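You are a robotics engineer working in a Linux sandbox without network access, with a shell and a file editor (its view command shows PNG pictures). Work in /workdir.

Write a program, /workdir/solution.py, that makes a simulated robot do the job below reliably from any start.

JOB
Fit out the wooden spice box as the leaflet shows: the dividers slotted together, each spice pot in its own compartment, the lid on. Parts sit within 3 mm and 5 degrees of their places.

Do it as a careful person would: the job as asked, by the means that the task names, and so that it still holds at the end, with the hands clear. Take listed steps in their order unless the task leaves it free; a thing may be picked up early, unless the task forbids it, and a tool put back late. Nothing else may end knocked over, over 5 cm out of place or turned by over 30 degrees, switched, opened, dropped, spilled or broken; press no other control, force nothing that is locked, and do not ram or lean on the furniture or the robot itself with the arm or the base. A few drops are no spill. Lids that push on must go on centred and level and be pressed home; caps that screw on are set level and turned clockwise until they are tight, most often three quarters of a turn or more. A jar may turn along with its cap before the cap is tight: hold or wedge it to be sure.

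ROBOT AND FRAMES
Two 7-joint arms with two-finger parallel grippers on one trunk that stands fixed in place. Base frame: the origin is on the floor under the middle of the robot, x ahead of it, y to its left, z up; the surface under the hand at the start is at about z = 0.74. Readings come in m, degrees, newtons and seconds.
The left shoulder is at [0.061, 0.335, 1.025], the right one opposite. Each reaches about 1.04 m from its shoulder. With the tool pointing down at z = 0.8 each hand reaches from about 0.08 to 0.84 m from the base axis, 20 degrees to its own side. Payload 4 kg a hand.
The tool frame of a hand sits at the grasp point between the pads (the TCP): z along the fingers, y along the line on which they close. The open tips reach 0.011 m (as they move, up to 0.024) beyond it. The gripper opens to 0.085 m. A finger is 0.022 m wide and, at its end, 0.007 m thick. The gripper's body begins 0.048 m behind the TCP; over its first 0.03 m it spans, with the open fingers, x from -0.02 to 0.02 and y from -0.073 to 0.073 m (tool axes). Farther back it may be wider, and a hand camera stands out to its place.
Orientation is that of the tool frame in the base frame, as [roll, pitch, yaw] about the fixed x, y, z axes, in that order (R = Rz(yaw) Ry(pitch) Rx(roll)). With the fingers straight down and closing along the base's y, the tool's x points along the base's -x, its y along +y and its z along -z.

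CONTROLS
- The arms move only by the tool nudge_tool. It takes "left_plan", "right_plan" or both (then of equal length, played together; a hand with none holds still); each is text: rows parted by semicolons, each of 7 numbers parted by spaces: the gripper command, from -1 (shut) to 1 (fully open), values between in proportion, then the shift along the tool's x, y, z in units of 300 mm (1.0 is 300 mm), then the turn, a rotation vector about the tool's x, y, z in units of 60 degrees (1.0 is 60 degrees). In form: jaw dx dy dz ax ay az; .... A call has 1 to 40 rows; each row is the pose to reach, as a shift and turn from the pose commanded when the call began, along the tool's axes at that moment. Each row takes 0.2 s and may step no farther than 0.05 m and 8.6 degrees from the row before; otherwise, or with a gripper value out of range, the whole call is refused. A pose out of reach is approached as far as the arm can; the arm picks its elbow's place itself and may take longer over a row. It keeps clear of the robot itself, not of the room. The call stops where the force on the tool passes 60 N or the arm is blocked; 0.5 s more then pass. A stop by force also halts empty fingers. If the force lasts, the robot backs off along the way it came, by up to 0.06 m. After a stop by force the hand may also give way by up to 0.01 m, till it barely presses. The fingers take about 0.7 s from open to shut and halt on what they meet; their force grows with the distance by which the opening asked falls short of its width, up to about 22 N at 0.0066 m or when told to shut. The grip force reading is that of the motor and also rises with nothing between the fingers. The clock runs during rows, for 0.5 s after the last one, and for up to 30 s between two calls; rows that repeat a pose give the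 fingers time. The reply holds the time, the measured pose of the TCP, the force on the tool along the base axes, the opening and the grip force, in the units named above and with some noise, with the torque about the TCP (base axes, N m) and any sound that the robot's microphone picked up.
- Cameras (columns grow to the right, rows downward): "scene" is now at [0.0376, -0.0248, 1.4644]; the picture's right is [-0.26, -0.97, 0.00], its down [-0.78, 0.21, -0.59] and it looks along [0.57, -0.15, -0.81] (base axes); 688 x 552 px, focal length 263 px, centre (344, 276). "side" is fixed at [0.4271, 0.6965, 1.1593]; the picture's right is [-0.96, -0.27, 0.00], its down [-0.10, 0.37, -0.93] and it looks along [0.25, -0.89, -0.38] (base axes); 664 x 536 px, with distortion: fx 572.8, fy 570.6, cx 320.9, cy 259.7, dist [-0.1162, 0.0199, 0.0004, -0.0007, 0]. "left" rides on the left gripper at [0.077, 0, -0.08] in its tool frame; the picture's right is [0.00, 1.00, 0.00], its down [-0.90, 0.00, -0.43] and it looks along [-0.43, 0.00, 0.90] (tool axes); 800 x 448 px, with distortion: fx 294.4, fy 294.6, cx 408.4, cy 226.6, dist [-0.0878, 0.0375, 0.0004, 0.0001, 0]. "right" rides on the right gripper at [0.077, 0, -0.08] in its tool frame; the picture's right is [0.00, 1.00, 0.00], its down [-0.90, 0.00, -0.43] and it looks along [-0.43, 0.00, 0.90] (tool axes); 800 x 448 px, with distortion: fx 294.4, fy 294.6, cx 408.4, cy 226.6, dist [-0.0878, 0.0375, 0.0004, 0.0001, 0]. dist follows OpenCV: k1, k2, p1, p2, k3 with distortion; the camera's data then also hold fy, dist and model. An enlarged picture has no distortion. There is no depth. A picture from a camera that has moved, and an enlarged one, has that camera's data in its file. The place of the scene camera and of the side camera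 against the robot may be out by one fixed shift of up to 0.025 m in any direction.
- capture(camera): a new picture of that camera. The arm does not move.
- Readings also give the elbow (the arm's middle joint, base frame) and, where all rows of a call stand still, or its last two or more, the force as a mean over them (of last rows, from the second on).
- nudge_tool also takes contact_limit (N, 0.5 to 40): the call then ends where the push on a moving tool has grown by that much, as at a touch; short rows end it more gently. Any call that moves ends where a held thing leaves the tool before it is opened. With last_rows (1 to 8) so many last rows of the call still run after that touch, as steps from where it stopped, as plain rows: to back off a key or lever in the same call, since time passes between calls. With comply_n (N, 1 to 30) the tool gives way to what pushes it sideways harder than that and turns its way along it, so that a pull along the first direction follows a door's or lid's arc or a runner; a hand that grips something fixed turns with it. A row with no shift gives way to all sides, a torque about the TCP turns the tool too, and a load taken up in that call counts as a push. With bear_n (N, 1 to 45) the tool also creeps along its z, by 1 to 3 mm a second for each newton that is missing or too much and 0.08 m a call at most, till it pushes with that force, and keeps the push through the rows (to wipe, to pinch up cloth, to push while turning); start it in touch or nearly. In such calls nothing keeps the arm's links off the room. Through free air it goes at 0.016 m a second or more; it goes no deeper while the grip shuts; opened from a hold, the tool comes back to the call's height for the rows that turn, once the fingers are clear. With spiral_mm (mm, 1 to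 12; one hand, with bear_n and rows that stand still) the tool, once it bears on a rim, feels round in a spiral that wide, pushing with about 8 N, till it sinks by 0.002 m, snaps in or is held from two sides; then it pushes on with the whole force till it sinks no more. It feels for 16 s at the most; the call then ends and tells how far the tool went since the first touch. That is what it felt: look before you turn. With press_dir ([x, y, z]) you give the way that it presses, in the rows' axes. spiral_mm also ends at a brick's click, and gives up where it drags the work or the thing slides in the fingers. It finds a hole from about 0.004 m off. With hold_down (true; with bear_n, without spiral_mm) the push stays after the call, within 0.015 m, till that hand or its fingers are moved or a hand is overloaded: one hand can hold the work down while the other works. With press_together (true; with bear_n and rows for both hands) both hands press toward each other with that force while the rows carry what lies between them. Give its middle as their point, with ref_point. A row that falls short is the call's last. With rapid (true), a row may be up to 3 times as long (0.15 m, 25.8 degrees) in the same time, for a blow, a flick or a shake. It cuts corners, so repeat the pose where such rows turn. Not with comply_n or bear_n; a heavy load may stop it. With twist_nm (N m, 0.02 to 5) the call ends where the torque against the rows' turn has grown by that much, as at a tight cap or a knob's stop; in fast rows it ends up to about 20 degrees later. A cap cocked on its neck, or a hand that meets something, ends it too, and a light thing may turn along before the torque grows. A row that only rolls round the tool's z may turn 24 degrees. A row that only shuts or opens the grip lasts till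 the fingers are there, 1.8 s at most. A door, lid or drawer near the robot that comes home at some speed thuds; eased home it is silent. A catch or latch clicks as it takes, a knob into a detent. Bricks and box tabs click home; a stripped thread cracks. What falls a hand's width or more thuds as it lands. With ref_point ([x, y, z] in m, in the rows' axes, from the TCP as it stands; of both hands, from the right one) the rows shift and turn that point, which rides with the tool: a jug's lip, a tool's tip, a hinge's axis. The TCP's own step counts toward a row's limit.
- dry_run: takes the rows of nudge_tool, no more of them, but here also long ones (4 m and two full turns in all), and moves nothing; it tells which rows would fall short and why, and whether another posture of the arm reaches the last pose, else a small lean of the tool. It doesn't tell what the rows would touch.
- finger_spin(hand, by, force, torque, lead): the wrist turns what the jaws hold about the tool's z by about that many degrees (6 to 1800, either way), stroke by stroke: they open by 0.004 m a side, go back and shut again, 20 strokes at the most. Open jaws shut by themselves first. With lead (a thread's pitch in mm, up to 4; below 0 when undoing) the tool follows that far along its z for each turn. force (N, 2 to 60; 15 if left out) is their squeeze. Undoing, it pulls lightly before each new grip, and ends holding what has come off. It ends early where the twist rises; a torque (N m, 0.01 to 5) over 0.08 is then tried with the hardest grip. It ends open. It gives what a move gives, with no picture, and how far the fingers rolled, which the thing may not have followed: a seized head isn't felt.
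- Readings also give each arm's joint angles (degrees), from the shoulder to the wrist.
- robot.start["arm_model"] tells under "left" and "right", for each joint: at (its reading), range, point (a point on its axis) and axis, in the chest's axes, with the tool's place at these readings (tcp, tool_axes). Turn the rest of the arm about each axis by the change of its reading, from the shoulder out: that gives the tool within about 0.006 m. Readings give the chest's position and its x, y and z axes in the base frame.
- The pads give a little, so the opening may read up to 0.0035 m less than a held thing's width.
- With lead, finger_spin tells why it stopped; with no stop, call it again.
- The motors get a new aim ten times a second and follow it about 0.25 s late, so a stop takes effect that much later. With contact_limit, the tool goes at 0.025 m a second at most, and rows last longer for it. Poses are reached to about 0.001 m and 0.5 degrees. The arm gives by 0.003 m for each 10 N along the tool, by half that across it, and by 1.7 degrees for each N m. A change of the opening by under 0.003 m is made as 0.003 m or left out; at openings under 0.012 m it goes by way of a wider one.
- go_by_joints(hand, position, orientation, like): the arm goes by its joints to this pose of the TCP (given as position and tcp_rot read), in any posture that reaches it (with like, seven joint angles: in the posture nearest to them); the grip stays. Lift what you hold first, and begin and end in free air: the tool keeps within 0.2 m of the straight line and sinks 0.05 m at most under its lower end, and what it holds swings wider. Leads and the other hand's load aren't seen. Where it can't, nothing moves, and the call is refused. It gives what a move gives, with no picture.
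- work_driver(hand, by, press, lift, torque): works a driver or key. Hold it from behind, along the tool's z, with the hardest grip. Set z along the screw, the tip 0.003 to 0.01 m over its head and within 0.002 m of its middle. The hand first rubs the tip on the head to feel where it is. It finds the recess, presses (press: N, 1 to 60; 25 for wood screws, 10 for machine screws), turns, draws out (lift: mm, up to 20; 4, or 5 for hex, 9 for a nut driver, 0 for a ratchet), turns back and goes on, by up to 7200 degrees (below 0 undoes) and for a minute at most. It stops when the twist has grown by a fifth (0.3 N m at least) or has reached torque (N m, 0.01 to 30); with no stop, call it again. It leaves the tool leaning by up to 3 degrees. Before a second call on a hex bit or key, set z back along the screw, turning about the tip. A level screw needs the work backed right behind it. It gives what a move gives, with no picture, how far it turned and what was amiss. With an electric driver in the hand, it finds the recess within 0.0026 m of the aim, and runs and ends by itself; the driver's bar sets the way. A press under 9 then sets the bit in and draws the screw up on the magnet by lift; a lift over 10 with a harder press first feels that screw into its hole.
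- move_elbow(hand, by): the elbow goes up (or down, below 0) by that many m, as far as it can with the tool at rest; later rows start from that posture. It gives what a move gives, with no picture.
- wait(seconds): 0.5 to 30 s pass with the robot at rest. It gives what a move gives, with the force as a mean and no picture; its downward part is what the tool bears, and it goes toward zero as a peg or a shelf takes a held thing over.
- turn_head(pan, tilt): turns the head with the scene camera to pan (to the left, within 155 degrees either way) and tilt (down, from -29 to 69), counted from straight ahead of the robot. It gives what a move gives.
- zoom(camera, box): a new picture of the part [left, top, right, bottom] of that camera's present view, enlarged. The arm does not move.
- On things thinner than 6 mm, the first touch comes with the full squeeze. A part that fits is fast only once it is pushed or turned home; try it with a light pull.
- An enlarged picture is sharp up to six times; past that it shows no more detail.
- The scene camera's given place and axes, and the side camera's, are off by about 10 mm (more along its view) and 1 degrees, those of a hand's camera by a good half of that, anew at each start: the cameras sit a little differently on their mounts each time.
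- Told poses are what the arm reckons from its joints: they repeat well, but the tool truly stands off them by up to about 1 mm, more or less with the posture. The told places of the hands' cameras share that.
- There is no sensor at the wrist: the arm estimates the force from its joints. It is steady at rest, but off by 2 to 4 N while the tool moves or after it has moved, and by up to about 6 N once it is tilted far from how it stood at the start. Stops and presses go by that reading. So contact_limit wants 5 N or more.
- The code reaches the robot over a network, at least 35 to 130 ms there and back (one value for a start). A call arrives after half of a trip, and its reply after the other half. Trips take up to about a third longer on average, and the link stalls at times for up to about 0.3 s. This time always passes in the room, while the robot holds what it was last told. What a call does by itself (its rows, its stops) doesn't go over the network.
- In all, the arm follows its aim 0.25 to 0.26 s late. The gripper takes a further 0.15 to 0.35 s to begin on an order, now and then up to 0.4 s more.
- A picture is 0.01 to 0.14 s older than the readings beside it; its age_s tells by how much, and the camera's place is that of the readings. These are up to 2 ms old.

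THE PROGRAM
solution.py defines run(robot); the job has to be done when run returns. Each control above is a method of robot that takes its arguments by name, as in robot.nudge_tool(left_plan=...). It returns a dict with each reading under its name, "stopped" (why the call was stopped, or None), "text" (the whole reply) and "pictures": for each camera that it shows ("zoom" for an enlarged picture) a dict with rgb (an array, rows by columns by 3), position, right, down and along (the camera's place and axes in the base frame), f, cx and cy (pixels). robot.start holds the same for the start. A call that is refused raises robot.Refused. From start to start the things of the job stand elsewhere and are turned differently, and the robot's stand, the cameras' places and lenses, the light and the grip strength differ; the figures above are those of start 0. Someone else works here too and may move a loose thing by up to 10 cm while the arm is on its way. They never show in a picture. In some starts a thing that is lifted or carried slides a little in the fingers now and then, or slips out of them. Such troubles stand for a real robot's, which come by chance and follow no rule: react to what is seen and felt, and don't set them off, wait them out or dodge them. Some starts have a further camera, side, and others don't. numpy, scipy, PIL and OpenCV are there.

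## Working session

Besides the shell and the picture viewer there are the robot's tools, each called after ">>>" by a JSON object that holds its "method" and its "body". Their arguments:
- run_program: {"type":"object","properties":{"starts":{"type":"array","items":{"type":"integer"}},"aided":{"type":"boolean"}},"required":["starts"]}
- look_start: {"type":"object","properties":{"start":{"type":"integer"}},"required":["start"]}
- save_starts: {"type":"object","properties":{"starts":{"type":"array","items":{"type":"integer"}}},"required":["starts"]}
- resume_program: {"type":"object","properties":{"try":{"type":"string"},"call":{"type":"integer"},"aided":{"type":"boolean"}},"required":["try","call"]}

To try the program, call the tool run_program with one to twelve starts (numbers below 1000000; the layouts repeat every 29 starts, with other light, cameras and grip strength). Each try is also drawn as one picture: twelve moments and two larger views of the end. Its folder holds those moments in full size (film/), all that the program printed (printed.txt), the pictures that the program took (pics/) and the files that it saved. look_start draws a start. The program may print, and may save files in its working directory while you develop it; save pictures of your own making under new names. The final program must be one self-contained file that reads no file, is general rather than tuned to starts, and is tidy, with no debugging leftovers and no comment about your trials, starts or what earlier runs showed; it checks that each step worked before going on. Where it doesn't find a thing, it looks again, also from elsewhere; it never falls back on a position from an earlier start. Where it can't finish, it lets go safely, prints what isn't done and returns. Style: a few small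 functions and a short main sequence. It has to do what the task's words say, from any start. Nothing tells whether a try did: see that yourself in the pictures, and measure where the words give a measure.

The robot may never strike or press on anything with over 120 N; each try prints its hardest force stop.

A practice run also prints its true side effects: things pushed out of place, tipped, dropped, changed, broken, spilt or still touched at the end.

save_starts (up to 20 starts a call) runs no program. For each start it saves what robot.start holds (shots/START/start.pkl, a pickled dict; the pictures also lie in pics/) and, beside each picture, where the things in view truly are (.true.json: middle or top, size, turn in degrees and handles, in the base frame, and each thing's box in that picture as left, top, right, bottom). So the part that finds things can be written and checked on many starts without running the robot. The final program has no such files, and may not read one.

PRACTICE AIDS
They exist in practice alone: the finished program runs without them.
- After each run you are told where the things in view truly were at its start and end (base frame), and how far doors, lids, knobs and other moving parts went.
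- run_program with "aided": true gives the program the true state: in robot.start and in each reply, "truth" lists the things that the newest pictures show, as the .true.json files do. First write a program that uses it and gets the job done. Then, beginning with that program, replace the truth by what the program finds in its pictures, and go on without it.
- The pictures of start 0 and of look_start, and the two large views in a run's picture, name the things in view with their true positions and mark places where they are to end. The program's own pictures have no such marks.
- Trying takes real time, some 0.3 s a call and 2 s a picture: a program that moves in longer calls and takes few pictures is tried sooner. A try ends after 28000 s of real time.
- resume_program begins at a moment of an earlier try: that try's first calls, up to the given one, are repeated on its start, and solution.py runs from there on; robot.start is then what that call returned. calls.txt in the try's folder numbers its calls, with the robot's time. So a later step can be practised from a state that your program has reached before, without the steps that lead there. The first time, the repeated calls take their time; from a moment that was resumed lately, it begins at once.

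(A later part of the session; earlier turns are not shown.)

```bash
cd /workdir && ls && wc -l p*.py && cat build.py && cat t_reg.py && cat x_inject.py
```

```text
aided1.py
aided2.py
an1.py
an2.py
an3.py
base.py
build.py
cal0.npy
cal0.py
col.pkl
col2.pkl
dev_tail.py
dv.py
exp1.py
f2.py
f_model.py
fall.pkl
fall_true.pkl
geo.py
held.pkl
held_p1_new.pkl
held_p1_prev.pkl
held_p1_vision.pkl
kin.py
lg.py
mont.py
nt.sh
p1_new.py
p1_prev.py
p1_vision.py
p2_old.py
p2_things.py
p2b_fallen.py
p2b_fallen_new.py
p3_arm.py
p3_old.py
p4_job.py
p4_old.py
ph.pkl
pics
runs
shots
solution.py
st_meas.py
start0
summ.py
t_cal.py
t_close.py
t_col.py
t_col2.py
t_col3.py
t_col4.py
t_col5.py
t_common.py
t_div.py
t_end.py
t_end2.py
t_fall0.py
t_fall1.py
t_fall2.py
t_false.py
t_false2.py
t_glob.py
t_held.py
t_leaf.py
t_lid.py
t_ph.py
t_plan.py
t_pot0.py
t_pot1.py
t_q.py
t_reg.py
t_slip.py
trims.pkl
v
x_drop.py
x_inject.py
x_knob.py
x_pots.py
  217 p1_new.py
  214 p1_prev.py
  220 p1_vision.py
   75 p2_old.py
   87 p2_things.py
   77 p2b_fallen.py
   77 p2b_fallen_new.py
  153 p3_arm.py
  126 p3_old.py
  429 p4_job.py
  292 p4_old.py
 1967 total
import sys,re
src=''.join(open(f).read() for f in ('p1_vision.py','p2_things.py','p2b_fallen.py','p3_arm.py','p4_job.py'))
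if sys.argv[1]=='dev': src+=open('dev_tail.py').read()
else: src=''.join(l for l in src.splitlines(True) if not l.strip().startswith('note(') and not l.rstrip().endswith('# dev'))
open('solution.py','w').write(src)
compile(src,'solution.py','exec')
print(len(src.splitlines()),'lines')
exec(open('dv.py').read())
from multiprocessing import Pool
def job(d):
    cv2.setNumThreads(1)
    L=load(d); rows=[]
    for n,e in L.items():
        for m in e.get('measures',[]):
            if m['shape']=='HELD_STRIP': continue
            o=measure([view(L[k]) for k in m['views']],globals()[m['shape']],m['guess'],*m['a'])
            rows.append((d[5:],n,m['shape'],o is None,m['out'] is None,0 if o is None or m['out'] is None else norm((o-m['out'])[:3,3])*1000))
    return rows
if __name__=='__main__':
    rows=sum(Pool(2).map(job,sorted(glob.glob('runs/018_*')+glob.glob('runs/022_*'))),[])
    for s in sorted({r[2] for r in rows}):
        r=[x for x in rows if x[2]==s]
        print(s,len(r),'now none',sum(x[3] and not x[4] for x in r),'now found',sum(x[4] and not x[3] for x in r),np.percentile([x[5] for x in r],[50,95,99,100]).round(2))
    print([x for x in rows if x[3]!=x[4]])


# ---- test only: open the jaws in mid-carry, to exercise the recovery
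INJ = dict(left=2, rng=None)
_move = Arm.move
def move(self, goal, step=0.04, **options):
    stack = [f.name for f in traceback.extract_stack()]
    if INJ['rng'] is None:
        INJ['rng'] = np.random.default_rng(int(self.robot.start['left_position'][0] * 1e4) + 7)
    rng = INJ['rng']
    if (stack[-3:-1] == ['put', 'travel'] and holds(self, POT) and apart(self.tool, goal) > 0.08 and INJ['left'] and rng.random() < 0.4):
        INJ['left'] -= 1
        twist = to_twist(inv(self.tool) @ goal)
        count = int(max(norm(twist[:3]) / 0.04, norm(twist[3:]) / 0.13)) + 1
        at = rng.integers(0, max(count - 1, 1))
        rows = ["%.4f " % (-1 if i < at else -0.2) + " ".join("%.5f" % v for v in twist / np.repeat([0.3, np.pi / 3], 3) * min((i + 1) / count, 1)) for i in range(min(at + 4, count + 2))]
        self.opening = 0.034
        self.read(self.robot.nudge_tool(**{self.side + "_plan": "; ".join(rows)}))
        NOTES.append('%d INJECT row %d/%d at %s' % (STATE['n'], at, count, self.tool[:3, 3].round(3)))
        raise Trouble("injected drop")
    return _move(self, goal, step, **options)
Arm.move = move
```

```bash
cd /workdir && cat p1_vision.py p2_things.py
```

```text
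"""Fits out the spice box as its leaflet shows: dividers, pots, lid."""
from collections import namedtuple

import cv2
import numpy as np
from numpy.linalg import inv, norm
from scipy.ndimage import gaussian_filter1d
from scipy.optimize import linear_sum_assignment
from scipy.spatial.transform import Rotation

UP = np.array([0.0, 0.0, 1.0])


# ---------------------------------------------------------------- poses (4 x 4, metres and degrees)

def unit(vectors):
    return vectors / norm(vectors, axis=-1, keepdims=True)


def matrix(axes, position):
    out = np.eye(4)
    out[:3, :3], out[:3, 3] = axes, position
    return out


def pose(x=0.0, y=0.0, z=0.0, yaw=0.0):
    return matrix(Rotation.from_euler("z", yaw, degrees=True).as_matrix(), [x, y, z])


def from_twist(twist):
    return matrix(Rotation.from_rotvec(twist[3:]).as_matrix(), twist[:3])


def to_twist(place):
    return np.r_[place[:3, 3], Rotation.from_matrix(place[:3, :3]).as_rotvec()]


def carry(place, points):
    return points @ place[:3, :3].T + place[:3, 3]


def at_height(place, z):
    return pose(z=z - place[2, 3]) @ place


def yaw_of(place):
    return np.degrees(np.arctan2(place[1, 0], place[0, 0]))


def angle_between(a, b):
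    return np.degrees(np.arctan2(norm(np.cross(a, b)), a @ b))


def apart(a, b):
    """Distance between two places, seen from above."""
    return norm(a[:2, 3] - b[:2, 3])


def wrap(angle, period):
    return (angle + period / 2) % period - period / 2


# ---------------------------------------------------------------- outlines: rows of point, outward normal, kind of edge

STRONGEST, BY_HUE, FIRST_BY_HUE = range(3)  # which edge counts where there are several; the first is the innermost


def line(x, y, z, nx, ny, kind=STRONGEST):
    return np.column_stack(np.broadcast_arrays(x, y, z, nx, ny, 0, kind)).astype(float)


def moved(outline, place):
    return np.column_stack([carry(place, outline[:, :3]), outline[:, 3:6] @ place[:3, :3].T, outline[:, 6]])


def square(half, z=0.0):
    side = line(half, np.linspace(0.005 - half, half - 0.005, 60), z, 1, 0)
    return np.vstack([moved(side, pose(yaw=yaw)) for yaw in (0, 90, 180, 270)])


def circle(radius, z=0.0):
    angle = np.linspace(0, 2 * np.pi, 72, endpoint=False)
    return line(radius * np.cos(angle), radius * np.sin(angle), z, np.cos(angle), np.sin(angle))


def strip(side_points, end_points, end_x=0.0995, end_z=-0.0036, end_kind=BY_HUE):
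    half = np.vstack([line(np.linspace(-0.094, 0.094, side_points), 0.003, 0, 0, 1),
                      line(end_x, np.linspace(-0.0015, 0.0015, end_points), end_z, 1, 0, end_kind)])
    return np.vstack([half, moved(half, pose(yaw=180))])


# ---------------------------------------------------------------- seeing

def camera_pose(picture):
    axes = np.column_stack([picture["right"], picture["down"], picture["along"]])
    return matrix(Rotation.from_matrix(axes).as_matrix(), picture["position"])


def mean_colour(colours, low, high):
    """The mean of the colours that rank between two shares, from dark to white."""
    colours = colours[np.isfinite(colours[..., 0])]
    return colours[np.argsort(colours.min(1))][int(low * len(colours)):int(high * len(colours)) + 1].mean(0)


class View:
    """A hand camera's picture that tells the colour of any point of the room."""

    def __init__(self, picture, camera, tool, width):
        self.rgb = cv2.GaussianBlur(picture["rgb"].astype(np.float32), (0, 0), 0.6)
        self.camera, self.tool, self.width = camera, tool, width
        self.focal = np.array([picture["f"], picture.get("fy", picture["f"])])
        self.centre = np.array([picture["cx"], picture["cy"]]) - 0.5
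        self.lens = picture.get("dist", [0] * 5)
        self.white = mean_colour(self.rgb[::8, ::8], 0.75, 0.9)  # that of the table

    def pixels(self, points):
        local = carry(inv(self.camera), points)
        x, y = np.moveaxis(np.clip(local[..., :2] / np.maximum(local[..., 2:], 1e-3), -3, 3), -1, 0)
        k1, k2, p1, p2, k3 = self.lens
        r = x * x + y * y
        gain = 1 + r * (k1 + r * (k2 + r * k3))
        return self.centre + self.focal * np.stack([x * gain + 2 * p1 * x * y + p2 * (r + 2 * x * x),
                                                    y * gain + 2 * p2 * x * y + p1 * (r + 2 * y * y)], -1)

    def behind_fingers(self, points):
        eye = carry(inv(self.tool), self.camera[:3, 3])
        ray = carry(inv(self.tool), points) - eye
        hit = eye + ray * (0.015 - eye[0]) / np.minimum(ray[..., :1], -1e-6)
        y, z = np.abs(hit[..., 1]) - self.width / 2, hit[..., 2]
        outer = np.interp(z, [-0.055, -0.018, -0.012, 0.02], [0.058, 0.036, 0.019, 0.012])
        return (z < 0.02) & (y < outer) & ((y > -0.17 * self.width - 0.001) | (z < -0.045))

    def colours(self, points):
        """RGB at a grid (rows x columns x 3) of points; NaN where they are out of sight."""
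        out = cv2.remap(self.rgb, self.pixels(points).astype(np.float32), None, cv2.INTER_LINEAR,
                        borderValue=(np.nan,) * 3)
        out[self.behind_fingers(points)] = np.nan
        return out


def search(view, shape, around, reach, yaws, cell, count=1):
    """The places within reach of `around`, at its height, where a shape's outline fits best, with their scores."""
    size = int(norm(shape.outline[:, :2], axis=1).max() / cell) + 2
    span = cell * np.arange(-int(reach / cell) - size, int(reach / cell) + size + 1)
    xs, ys = around[0, 3] + span, around[1, 3] + span
    plan = view.colours(np.stack(np.broadcast_arrays(xs[:, None], ys, around[2, 3]), -1))
    plan = np.log(plan + 25 if shape.tint is None else np.maximum(plan @ shape.tint, 0) + 25)
    slope = np.nan_to_num(cv2.Sobel(plan, -1, 0, 1) + 1j * cv2.Sobel(plan, -1, 1, 0))
    if shape.tint is None:
        power, field = 2, (slope ** 2).sum(2) / ((np.abs(slope) ** 2).sum(2) + 0.1)
    else:
        power, field = 1, shape.outward * slope / np.sqrt(np.abs(slope) ** 2 + 0.3)
    scores = []
    for yaw in yaws:
        turned = moved(shape.outline, pose(yaw=yaw))
        kernel = np.zeros((2 * size + 1,) * 2, complex)
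        np.add.at(kernel, tuple(np.rint(turned[:, :2] / cell).astype(int).T + size),
                  (turned[:, 3] + 1j * turned[:, 4]) ** power / len(turned))
        scores.append(sum(cv2.filter2D(part(field), -1, part(kernel).copy())
                          for part in (np.real, np.imag))[size:-size, size:-size])
    best, turn, found = np.max(scores, 0), np.argmax(scores, 0), []
    for _ in range(count):
        i, j = np.unravel_index(best.argmax(), best.shape)
        found.append((pose(xs[i + size], ys[j + size], around[2, 3], yaws[turn[i, j]]), best[i, j]))
        cv2.circle(best, (int(j), int(i)), int(0.048 / cell), -1, -1)
    return found


def edges(view, outline, reach):
    """For the outline's points in sight: the normal of the sight plane through the edge seen near each,
    how far that plane lies from the point, and a weight that is zero where there is no edge."""
    points, normals = outline[:, :3], outline[:, 3:6]
    eye = view.camera[:3, 3]
    step = 0.5 * np.median((points - eye) @ view.camera[:3, 2]) / view.focal[0]
    n = max(int(reach / step), 3) + 4
    profile = view.colours(points[:, None] + step * np.arange(-n, n + 1)[:, None] * normals[:, None])
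    seen = np.isfinite(profile).all((1, 2))
    points, normals, kind, profile = points[seen], normals[seen], outline[seen, 6, None, None], profile[seen]
    slope = gaussian_filter1d(profile, 1.2, axis=1, order=1)
    bright = norm(profile[:, :1], axis=2, keepdims=True) + 1
    inside = profile[:, :1] / bright
    slope -= 0.75 * (kind != STRONGEST) * (slope * inside).sum(2, keepdims=True) * inside
    strength = norm(slope, axis=2)
    passed = np.maximum.accumulate(norm((kind == FIRST_BY_HUE) * np.cumsum(slope, 1) / bright, axis=2), 1)
    peaks = strength[:, 3:-3] * (strength[:, 3:-3] >= np.maximum(strength[:, 2:-4], strength[:, 4:-2]))
    k = (peaks / (1 + (passed[:, :-6] / 0.08) ** 4)).argmax(1) + 3
    before, peak, after = (strength[np.arange(len(k)), k + d] for d in (-1, 0, 1))
    offset = step * (k - n + np.clip(0.5 * (before - after) / np.minimum(before - 2 * peak + after, -1e-6), -1, 1))
    planes = unit(np.cross(points + offset[:, None] * normals - eye, np.cross(UP, normals)))
    found = (peak > 1.2) & (peak >= np.maximum(before, after))
    return points, planes, offset * (planes * normals).sum(1), found * (0.0003 / step) ** 2


def levers(points, planes, frame):
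    """How a small twist of a frame moves points that ride with it toward the planes."""
    local = planes @ frame[:3, :3]
    return np.hstack([local, np.cross(carry(inv(frame), points), local)])


def fit(views, outline, place, slack, reaches=(0.003, 0.0015, 0.001), mount_slack=np.zeros(6)):
    """Moves a place, by about its slack (a twist), till the outline lies on the edges in the views.
    With mount_slack the cameras' common error is found too. Returns the place, the share of the
    outline in sight that fits, and that error."""
    scale, first, state = np.r_[slack, mount_slack], [view.camera for view in views], np.zeros(12)
    for reach in reaches:
        now, rows = place @ from_twist(scale[:6] * state[:6]), []
        for view, camera in zip(views, first):
            view.camera = camera @ from_twist(scale[6:] * state[6:])
            points, planes, gaps, trust = edges(view, moved(outline, now), reach)
            rows.append(np.column_stack([levers(points, planes, now), -levers(points, planes, view.camera),
                                         gaps, trust]))
        rows = np.vstack(rows)
        gains, gaps, trust = rows[:, :12] * scale, rows[:, 12], rows[:, 13]
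        change = np.zeros(12)
        for spread in np.geomspace(reach, max(reach / 6, 0.0002), 8):
            weights = trust / (spread ** 2 + (gaps - gains @ change) ** 2)
            change = np.linalg.solve(gains.T * weights @ gains + np.eye(12), gains.T * weights @ gaps - state)
        state += change
    share = ((trust > 0) & (np.abs(gaps - gains @ change) < 0.0006)).sum() / max(len(rows), len(outline) / 5)
    return place @ from_twist(scale[:6] * state[:6]), share, from_twist(scale[6:] * state[6:])


# ---------------------------------------------------------------- the things of the job

# tint: the mix of R, G, B in which the edges show (None: any change of colour); outward: +1 if it rises outward.
Shape = namedtuple("Shape", "outline tint outward period")
DARK_WOOD, LIGHT_WOOD = np.float32([0, 0.4, 0.6]), np.float32([1, 0, -1])
BOX = Shape(square(0.108), DARK_WOOD, 1, 90)
LID_RIM = Shape(square(0.108), DARK_WOOD, 1, 90)
LID_FRAME = Shape(np.vstack([square(0.108), square(0.090) * [1, 1, 1, -1, -1, 1, 1]]), DARK_WOOD, 1, 90)
STRIP = Shape(strip(40, 25), LIGHT_WOOD, -1, 180)
HELD_STRIP = STRIP._replace(outline=strip(40, 25, 0.0972, 0, FIRST_BY_HUE))  # near by, it ends at the bevel's top
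SEATED_STRIP = STRIP._replace(outline=strip(40, 0))
RINGS = Shape(np.vstack([circle(0.0237), circle(0.0259)]), None, 0, 5)
RACK_PITCH = 0.034
RACK = Shape(np.vstack([moved(strip(60, 15), pose(y=RACK_PITCH * (k - 1.5))) for k in range(4)]), LIGHT_WOOD, -1, 180)

FLAT = np.array([0.005, 0.005, 0, 0, 0, 0.03])
LEVEL = np.array([0.005, 0.005, 0.003, 0, 0, 0.03])
FREE = np.array([0.005, 0.005, 0.003, 0.03, 0.03, 0.03])

# A part's origin is the middle of its outline. rest: its height as laid out; hang: how far the part reaches below it;
# grip: the height of the fingers' lowest corner over it; grip_period: the hand may take it every so many degrees.
Part = namedtuple("Part", "shape rest hang grip grip_period opening width")
TABLE, FLOOR, RIM, PITCH = 0.740, 0.749, 0.808, 0.066
LEAFLET, WALL = 0.80, -0.505  # the leaflet stands behind this x, the wall beyond this y from the box
DIVIDER = Part(STRIP, 0.789, 0.038, -0.023, 180, 0.020, 0.006)
POT = Part(RINGS, 0.7767, 0.0367, 0.0015, 5, 0.026, 0.013)
LID = Part(LID_RIM, 0.7547, 0.0147, 0.002, 5, 0.036, 0.022)

# Places in the box, from the middle of its rim, in the leaflet's order. Pots go with the colour of their spice.
LOWER_PLACES = [pose(x, 0, -0.021, -90) for x in (PITCH / 2, -PITCH / 2)]
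UPPER_PLACES = [pose(0, y, -0.021, 0) for y in (-PITCH / 2, PITCH / 2)]
SPICES = {"turmeric": (0.93, 0.68, 0.14), "chilli": (0.68, 0.23, 0.17), "coriander": (0.75, 0.63, 0.42),
          "cardamom": (0.38, 0.49, 0.22), "salt": (0.89, 0.89, 0.88), "mustard": (0.27, 0.25, 0.22),
          "cumin": (0.46, 0.35, 0.25), "rock salt": (0.92, 0.64, 0.66), "mace": (0.89, 0.43, 0.16)}
POT_PLACES = {name: pose(PITCH * (1 - k // 3), PITCH * (1 - k % 3), -0.0223) for k, name in enumerate(SPICES)}
LID_PLACE = pose(z=0.0087)


class Trouble(Exception):
    """A step did not work."""


class Missing(Trouble):
    """A part has to be looked for again."""


class BoxMoved(Missing):
    """The box has to be looked for again."""


def in_box(box, points):
    return np.abs(carry(inv(box), points)[..., :2]).max(-1) < 0.125


def measure(views, shape, guess, reach=0.012, slack=FLAT, sags=(0,)):
    """The place of a thing near a guessed place, or that much lower; None if the views don't show it there."""
    round_ = shape is RINGS
    yaws = yaw_of(guess) + (np.zeros(1) if round_ else np.arange(-5, 5.1, 1.0))
    place, score = max((search(views[0], shape, pose(z=-sag) @ guess, reach, yaws, 0.0005 if round_ else 0.001)[0]
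                        for sag in sags), key=lambda found: found[1])
    place = place @ pose(yaw=-yaw_of(guess)) @ matrix(guess[:3, :3], 0)
    place, share, _ = fit(views, shape.outline, place, slack * [1, 1, 1, 1, 1, not round_],
                          (0.001, 0.001) if round_ else (0.003, 0.0015, 0.001))
    return place if (score > 0.3 and share > 0.4 if round_ else score > 0.15 and share > 0.6) else None


def slot_mark(view, place):
    """How plainly a divider's top edge is broken where its slots lie."""
    along = np.arange(-0.012, 0.0121, 0.001)
    points = np.stack(np.broadcast_arrays(np.array([[-PITCH / 2], [PITCH / 2]]) + along, 0, 0), -1)
    tone = np.log(view.colours(carry(place, points)) + 10)
    ramp = np.linspace(tone[:, :3].mean(1), tone[:, -3:].mean(1), len(along), axis=1)
    return np.nan_to_num(norm(tone - ramp, axis=2).mean(1)).max()


def colour_misfit(view, colours, spices):
    """How unlike some spices the colours in a view are; hue counts for more than brightness."""
    r, g, b = np.moveaxis(1.4 * np.log((colours / view.white + 0.35) / np.add(spices, 0.35)), -1, 0)
    return norm([r - g, g - b, 0.2 * (r + g + b)], axis=0)


def spice_misfits(view, place):
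    """How unlike each spice the top of a pot looks, where it doesn't shine."""
    top = view.colours(carry(place, np.stack([circle(r)[:, :3] for r in (0.011, 0.014, 0.017, 0.02)])))
    return colour_misfit(view, mean_colour(top, 0.05, 0.3), list(SPICES.values()))
```

```bash
cd /workdir && cat p2b_fallen.py p3_arm.py
```

```text
# ---------------------------------------------------------------- a pot that has fallen: rows of middle and axis

def wire(radius, heights, angles, low, high, lengthwise=0):
    """Points of a pot with its axis along z, seen from the side of x. Rows: point, direction of the edge there,
    and the range of the cosine between the axis and the line of sight in which it shows."""
    z, a = (grid.ravel() for grid in np.meshgrid(np.subtract(heights, POT.hang / 2), np.radians(angles)))
    direction = (0, 0, 1) if lengthwise else (-np.sin(a), np.cos(a), 0)
    return np.column_stack(np.broadcast_arrays(radius * np.cos(a), radius * np.sin(a), z, *direction, low, high))


NEAR, AROUND = np.linspace(-77, 77, 8), np.arange(0, 360, 45)
POT_EDGES = np.vstack([wire(0.026, [0.0085, 0.024], NEAR, -0.85, 0.85),
                       wire(0.026, [0.0365], NEAR, -0.85, 2), wire(0.026, [0.0365], NEAR + 180, 0.2, 2),
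                       wire(0.026, [0.001], NEAR, -2, 0.85), wire(0.026, [0.001], NEAR + 180, -2, -0.2),
                       wire(0.0237, [0.0365], AROUND, 0.2, 2), wire(0.0065, [0.05], AROUND[::2], -0.4, 2),
                       wire(0.026, [0.005, 0.012, 0.02, 0.03], [-84, 84], -0.85, 0.85, lengthwise=1),
                       wire(0.0065, [0.041, 0.044, 0.047], [-84, 84], -0.4, 0.85, lengthwise=1)])
POT_COLOURED = np.vstack([wire(0.026, [0.012, 0.02], [-50, 0, 50], -2, 0.85),
                          wire(0.018, [0.0365], AROUND[::2], 0.4, 2)])


def edge_field(view, blur):
    """Per pixel, the doubled direction of the edges near it."""
    bright = np.log(view.rgb + 25)
    slope = cv2.Sobel(bright, -1, 1, 0) + 1j * cv2.Sobel(bright, -1, 0, 1)
    field = (slope ** 2).sum(2) / ((np.abs(slope) ** 2).sum(2) + 0.02)
    return cv2.GaussianBlur(np.dstack([field.real, field.imag]).astype(np.float32), (0, 0), blur)


def pot_likeness(view, field, pots, spice):
    """How much a view looks like a pot of a spice in each of some poses."""
    middles, axes = pots[:, None, :3], pots[:, 3:]
    sight = unit(view.camera[:3, 3] - pots[:, :3])
    across, facing = unit(np.cross(axes, sight)), (axes * sight).sum(1, keepdims=True)
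    frames = np.stack([np.cross(across, axes), across, axes], 1)
    shown, dyed = (np.clip(0.5 + 5 * np.minimum(facing - rows[:, 6], rows[:, 7] - facing), 0, 1)
                   for rows in (POT_EDGES, POT_COLOURED))
    runs = (view.pixels(middles + 0.001 * frames) - view.pixels(middles)) @ [1, 1j] @ POT_EDGES[:, 3:6].T
    seen = cv2.remap(field, view.pixels(middles + POT_EDGES[:, :3] @ frames).astype(np.float32), None, cv2.INTER_LINEAR)
    outline = -(shown * (seen @ [1, 1j] * runs.conj() / runs).real).sum(1) / np.sqrt(60 * shown.sum(1))
    misfit = colour_misfit(view, view.colours(middles + POT_COLOURED[:, :3] @ frames), spice)
    return outline * np.sqrt(np.average(np.nan_to_num(1 / (1 + (misfit / 0.35) ** 2)), 1, dyed))


def mean_likeness(views, pots, spice, blur):
    sums, counts = np.zeros(len(pots)), np.ones(len(pots))
    for view in views:
        field = edge_field(view, blur)
        for batch in np.array_split(np.arange(len(pots)), len(pots) // 5000 + 1):
            batch = batch[np.isfinite(view.colours(pots[batch, None, :3] + circle(0.028)[::18, :3])).all((1, 2))]
            if len(batch):
                sums[batch] += pot_likeness(view, field, pots[batch], spice)
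                counts[batch] += 1
    return sums / counts


def fit_fallen(views, spice, box, others, middle, reach):
    """Tries poses of a pot at rest around a point, apart from the other pots, and refines the best of them.
    Returns the very best, and its likeness."""
    rng, count = np.random.default_rng(0), 8000 + int(2.5e6 * reach ** 2)
    axes = rng.normal(size=(count, 3))
    axes[::3, 2] = 0  # many a fallen pot lies flat
    pots = np.c_[middle + rng.uniform(-reach, reach, (count, 3)), unit(axes)]
    ground = np.where(in_box(box, pots[:, :3]), np.where(pots[:, 5] > 0.9, DIVIDER.rest, FLOOR), TABLE)
    pots[:, 2] = ground + 0.026 * norm(pots[:, 3:5], axis=1) + POT.hang / 2 * np.abs(pots[:, 5])
    for spread in np.geomspace(1, 0.08, 14):
        taken = (pots[:, 0] > LEAFLET) | (norm(pots[:, None, :2] - others, axis=2) < 0.033).any(1)
        likeness = mean_likeness(views, pots, spice, max(3 * spread, 0.8)) - taken
        pots = pots[np.argsort(-likeness)]
        cells = np.floor(pots / (spread ** 0.5 * np.array([0.008, 0.008, 0.02, 0.5, 0.5, 0.5])))
        best = pots[np.sort(np.unique(cells, axis=0, return_index=True)[1])][:int(400 * spread)]
        steps = spread * rng.normal(size=(8 * len(best), 6)) * np.repeat([0.003, 0.15], 3)
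        pots = np.vstack([best, np.repeat(best, 8, 0) + steps])
        pots[:, 3:] = unit(pots[:, 3:])
    return best[0], likeness.max()


# ---------------------------------------------------------------- the arms

FINGERS, WRIST = 0.0235, 0.333  # from the finger tips back to the TCP, and to the wrist
CLEAR = 0.90                    # a height of the TCP at which the fingers pass over all things of the job
FRONT = LEAFLET - 0.04          # the x up to which the hand may pass sideways
SMALLEST_STEPS = np.repeat([0.001, np.radians(0.5)], 3)
LEANS = np.arange(26, 44)
TURNS = np.arange(0, 360, 5)


def hand(x, y, z, heading, lean):
    """The tool pose with the finger tips at a point, leaning forward toward the heading."""
    axes = Rotation.from_euler("ZYX", [heading, -lean, 180], degrees=True).as_matrix()
    return matrix(axes, np.array([x, y, z]) - FINGERS * axes[:, 2])


class Arm:
    def __init__(self, robot, side, home):
        self.robot, self.side, self.home = robot, side, home
        self.shoulder = np.array([0.061, 0.335 if side == "left" else -0.335, 1.025])
        self.opening = 0.085
        self.read(robot.start)
        self.camera_to_tool = []  # as told with each picture
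        self.trim = np.eye(4)     # from the camera's told pose to its true one

    def read(self, reply):
        turn = Rotation.from_euler("xyz", reply[self.side + "_tcp_rot"], degrees=True)
        self.tool = matrix(turn.as_matrix(), reply[self.side + "_position"])
        self.width = reply[self.side + "_width"]
        self.twisted = abs(reply[self.side + "_joint angles"][2]) > 25
        return reply.get("stopped")

    def bearing(self, point):
        """The direction and the distance of a point from the shoulder, seen from above."""
        x, y = point[:2] - self.shoulder[:2]
        return np.degrees(np.arctan2(y, x)), np.hypot(x, y)

    def swing(self, goal):
        """Goes to a pose by the joints, into the arm's plain posture: the elbow up, the turn made by the wrist."""
        bearing, sense = self.bearing(goal[:3, 3])[0], -np.sign(self.shoulder[1])
        like = [float(sense * bearing), 20, 0, 100, 0, 55, float(sense * wrap(yaw_of(goal) - bearing, 360))]
        angles = Rotation.from_matrix(goal[:3, :3]).as_euler("xyz", degrees=True)
        try:
            self.read(self.robot.go_by_joints(hand=self.side, position=goal[:3, 3].tolist(),
                                              orientation=angles.tolist(), like=like))
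        except self.robot.Refused:
            self.move(goal)

    def move(self, goal, step=0.04, **options):
        """Goes straight to a pose. Tells whether it ended at a touch, if contact_limit is given."""
        twist = to_twist(inv(self.tool) @ goal)
        count = int(max(norm(twist[:3]) / step, norm(twist[3:]) / 0.13)) + 1
        shares = np.minimum(np.arange(1, count + 3) / count, 1)
        rows = ["%.4f " % (self.opening / 0.0425 - 1) + " ".join("%.5f" % value for value in row)
                for row in np.outer(shares, twist / np.repeat([0.3, np.pi / 3], 3))]
        stopped = self.read(self.robot.nudge_tool(**{self.side + "_plan": "; ".join(rows)}, **options))
        if stopped and not (options and "as was asked" in stopped):
            raise Trouble(f"the {self.side} arm stopped: {stopped}")
        return bool(stopped)

    def set_fingers(self, opening):
        self.opening = opening
        self.move(self.tool)

    def lower(self, depth, force):
        return self.move(pose(z=-depth) @ self.tool, step=0.004, contact_limit=force)

    def settle(self, goal, rider=np.eye(4)):
        """Brings a frame that rides with the tool as near to a pose as the arm's smallest steps allow."""
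        self.move(goal @ inv(rider), step=0.015)
        for _ in range(6):
            now = self.tool @ rider
            error = np.r_[(goal - now)[:3, 3], to_twist(goal @ inv(now))[3:]] / SMALLEST_STEPS
            steps = from_twist(np.where(np.abs(error) > 0.55, error, 0) * SMALLEST_STEPS)
            if np.abs(error).max() <= 0.55:
                return
            self.move(matrix(steps[:3, :3] @ self.tool[:3, :3], steps[:3, 3] + self.tool[:3, 3]))

    def travel(self, goal, front=FRONT):
        """Goes to a pose over the things on the table; sideways only before the line x = front."""
        if self.tool[2, 3] < min(goal[2, 3], CLEAR) - 0.005:
            self.move(at_height(self.tool, min(goal[2, 3], CLEAR)), step=0.02)
        if abs(self.tool[1, 3] - goal[1, 3]) > 0.05:
            for end in (self.tool, goal):
                if end[0, 3] > front:
                    self.move(pose(x=front - end[0, 3]) @ end)
        self.move(goal)

    def park(self):
        if self.twisted:  # so near the trunk as home, the elbow would swing out
            self.travel(pose(x=0.15) @ self.home)
            self.swing(self.home)
        elif norm((self.tool - self.home)[:3, 3]) > 0.01:
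            self.travel(self.home)

    def view_of(self, reply, name):
        picture = reply["pictures"][name]
        told = camera_pose(picture)
        self.camera_to_tool.append(to_twist(inv(told) @ self.tool))
        return View(picture, told @ self.trim, told @ from_twist(np.mean(self.camera_to_tool, 0)), self.width)

    def aimed(self, tool, point):
        """A tool pose, shifted level till the camera looks straight at a point."""
        camera = tool @ inv(from_twist(np.mean(self.camera_to_tool, 0)))
        middle = camera[:3, 3] + camera[:3, 2] * (point[2] - camera[2, 3]) / camera[2, 2]
        return pose(*(point - middle)) @ tool

    def look(self, details=()):
        """A picture of the hand's camera, and an enlarged one of each of the given points that it shows."""
        views = [self.view_of(self.robot.capture(camera=self.side), self.side)]
        corner = np.array(views[0].rgb.shape[1::-1]) - (160, 90)
        for point in details:
            if np.isfinite(views[0].colours(point[None, None])).all():
                left, top = np.clip(views[0].pixels(point) - (80, 45), 0, corner).astype(int).tolist()
                reply = self.robot.zoom(camera=self.side, box=[left, top, left + 160, top + 90])
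                views.append(self.view_of(reply, "zoom"))
        return views

    def steepest(self, point):
        """The pose over a point with the fingers as nearly straight down as the arm's reach allows."""
        bearing, distance = self.bearing(point)
        lean = np.degrees(np.arcsin(np.clip((distance - np.clip(distance, 0.35, 0.69)) / WRIST, -0.5, 0.5)))
        return at_height(hand(*point, bearing, lean), CLEAR)

    def strain(self, place, headings):
        """How awkward it is to take something at a place, for each lean (rows) and heading (columns)."""
        right = self.side == "right"
        headings, leans = wrap(headings, 360), LEANS[:, None]
        h, l = np.radians(headings), np.radians(leans)
        x = place[0, 3] - WRIST * np.sin(l) * np.cos(h) - self.shoulder[0]
        y = place[1, 3] - WRIST * np.sin(l) * np.sin(h) - self.shoulder[1]
        z = WRIST * np.cos(l) - self.shoulder[2]
        swing = headings - np.degrees(np.arctan2(y, x))
        limits = [norm([x, y, 0 * x + z + 0.87], axis=0) - 0.70, 0.31 - norm([x, y, 0 * x + z + 0.77], axis=0),
                  0.14 - x, (np.abs(headings + (25 if right else 45)) - (75 if right else 87)) / 500]
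        if right:  # a wall runs along this side: keep the elbow and the camera in
            limits += [0.0019 * np.maximum(swing + 45, 0) - 0.6 * y - 0.045,
                       (place[1, 3] < -0.36) * (33 - leans) / 500]
        return (200 * sum(np.maximum(limit, 0) for limit in limits)
                + ((swing + 25 * right) / 90) ** 2 + (leans - LEANS[0]) / 30)


def plan_grasp(arm, part, source, goal):
    """The easiest way to carry a part: its strain, the tool's pose on the part, and the part's turn at the goal."""
    first, last = yaw_of(source) + TURNS, yaw_of(goal) + TURNS
    allowed = (TURNS[:, None] % part.grip_period == 0) & ((TURNS[:, None] - TURNS) % part.shape.period == 0)
    cost = (arm.strain(source, first)[:, :, None] + arm.strain(goal, last)[:, None]
            + np.where(allowed, (wrap(first[:, None] - last, 360) / 120) ** 2, np.inf))
    lean, start, end = np.unravel_index(cost.argmin(), cost.shape)
    tips = part.grip + 0.011 * np.sin(np.radians(LEANS[lean]))
    return cost.min(), pose(yaw=TURNS[start]) @ hand(0.005, 0, tips, 0, LEANS[lean]), pose(yaw=TURNS[end] - TURNS[start])
```

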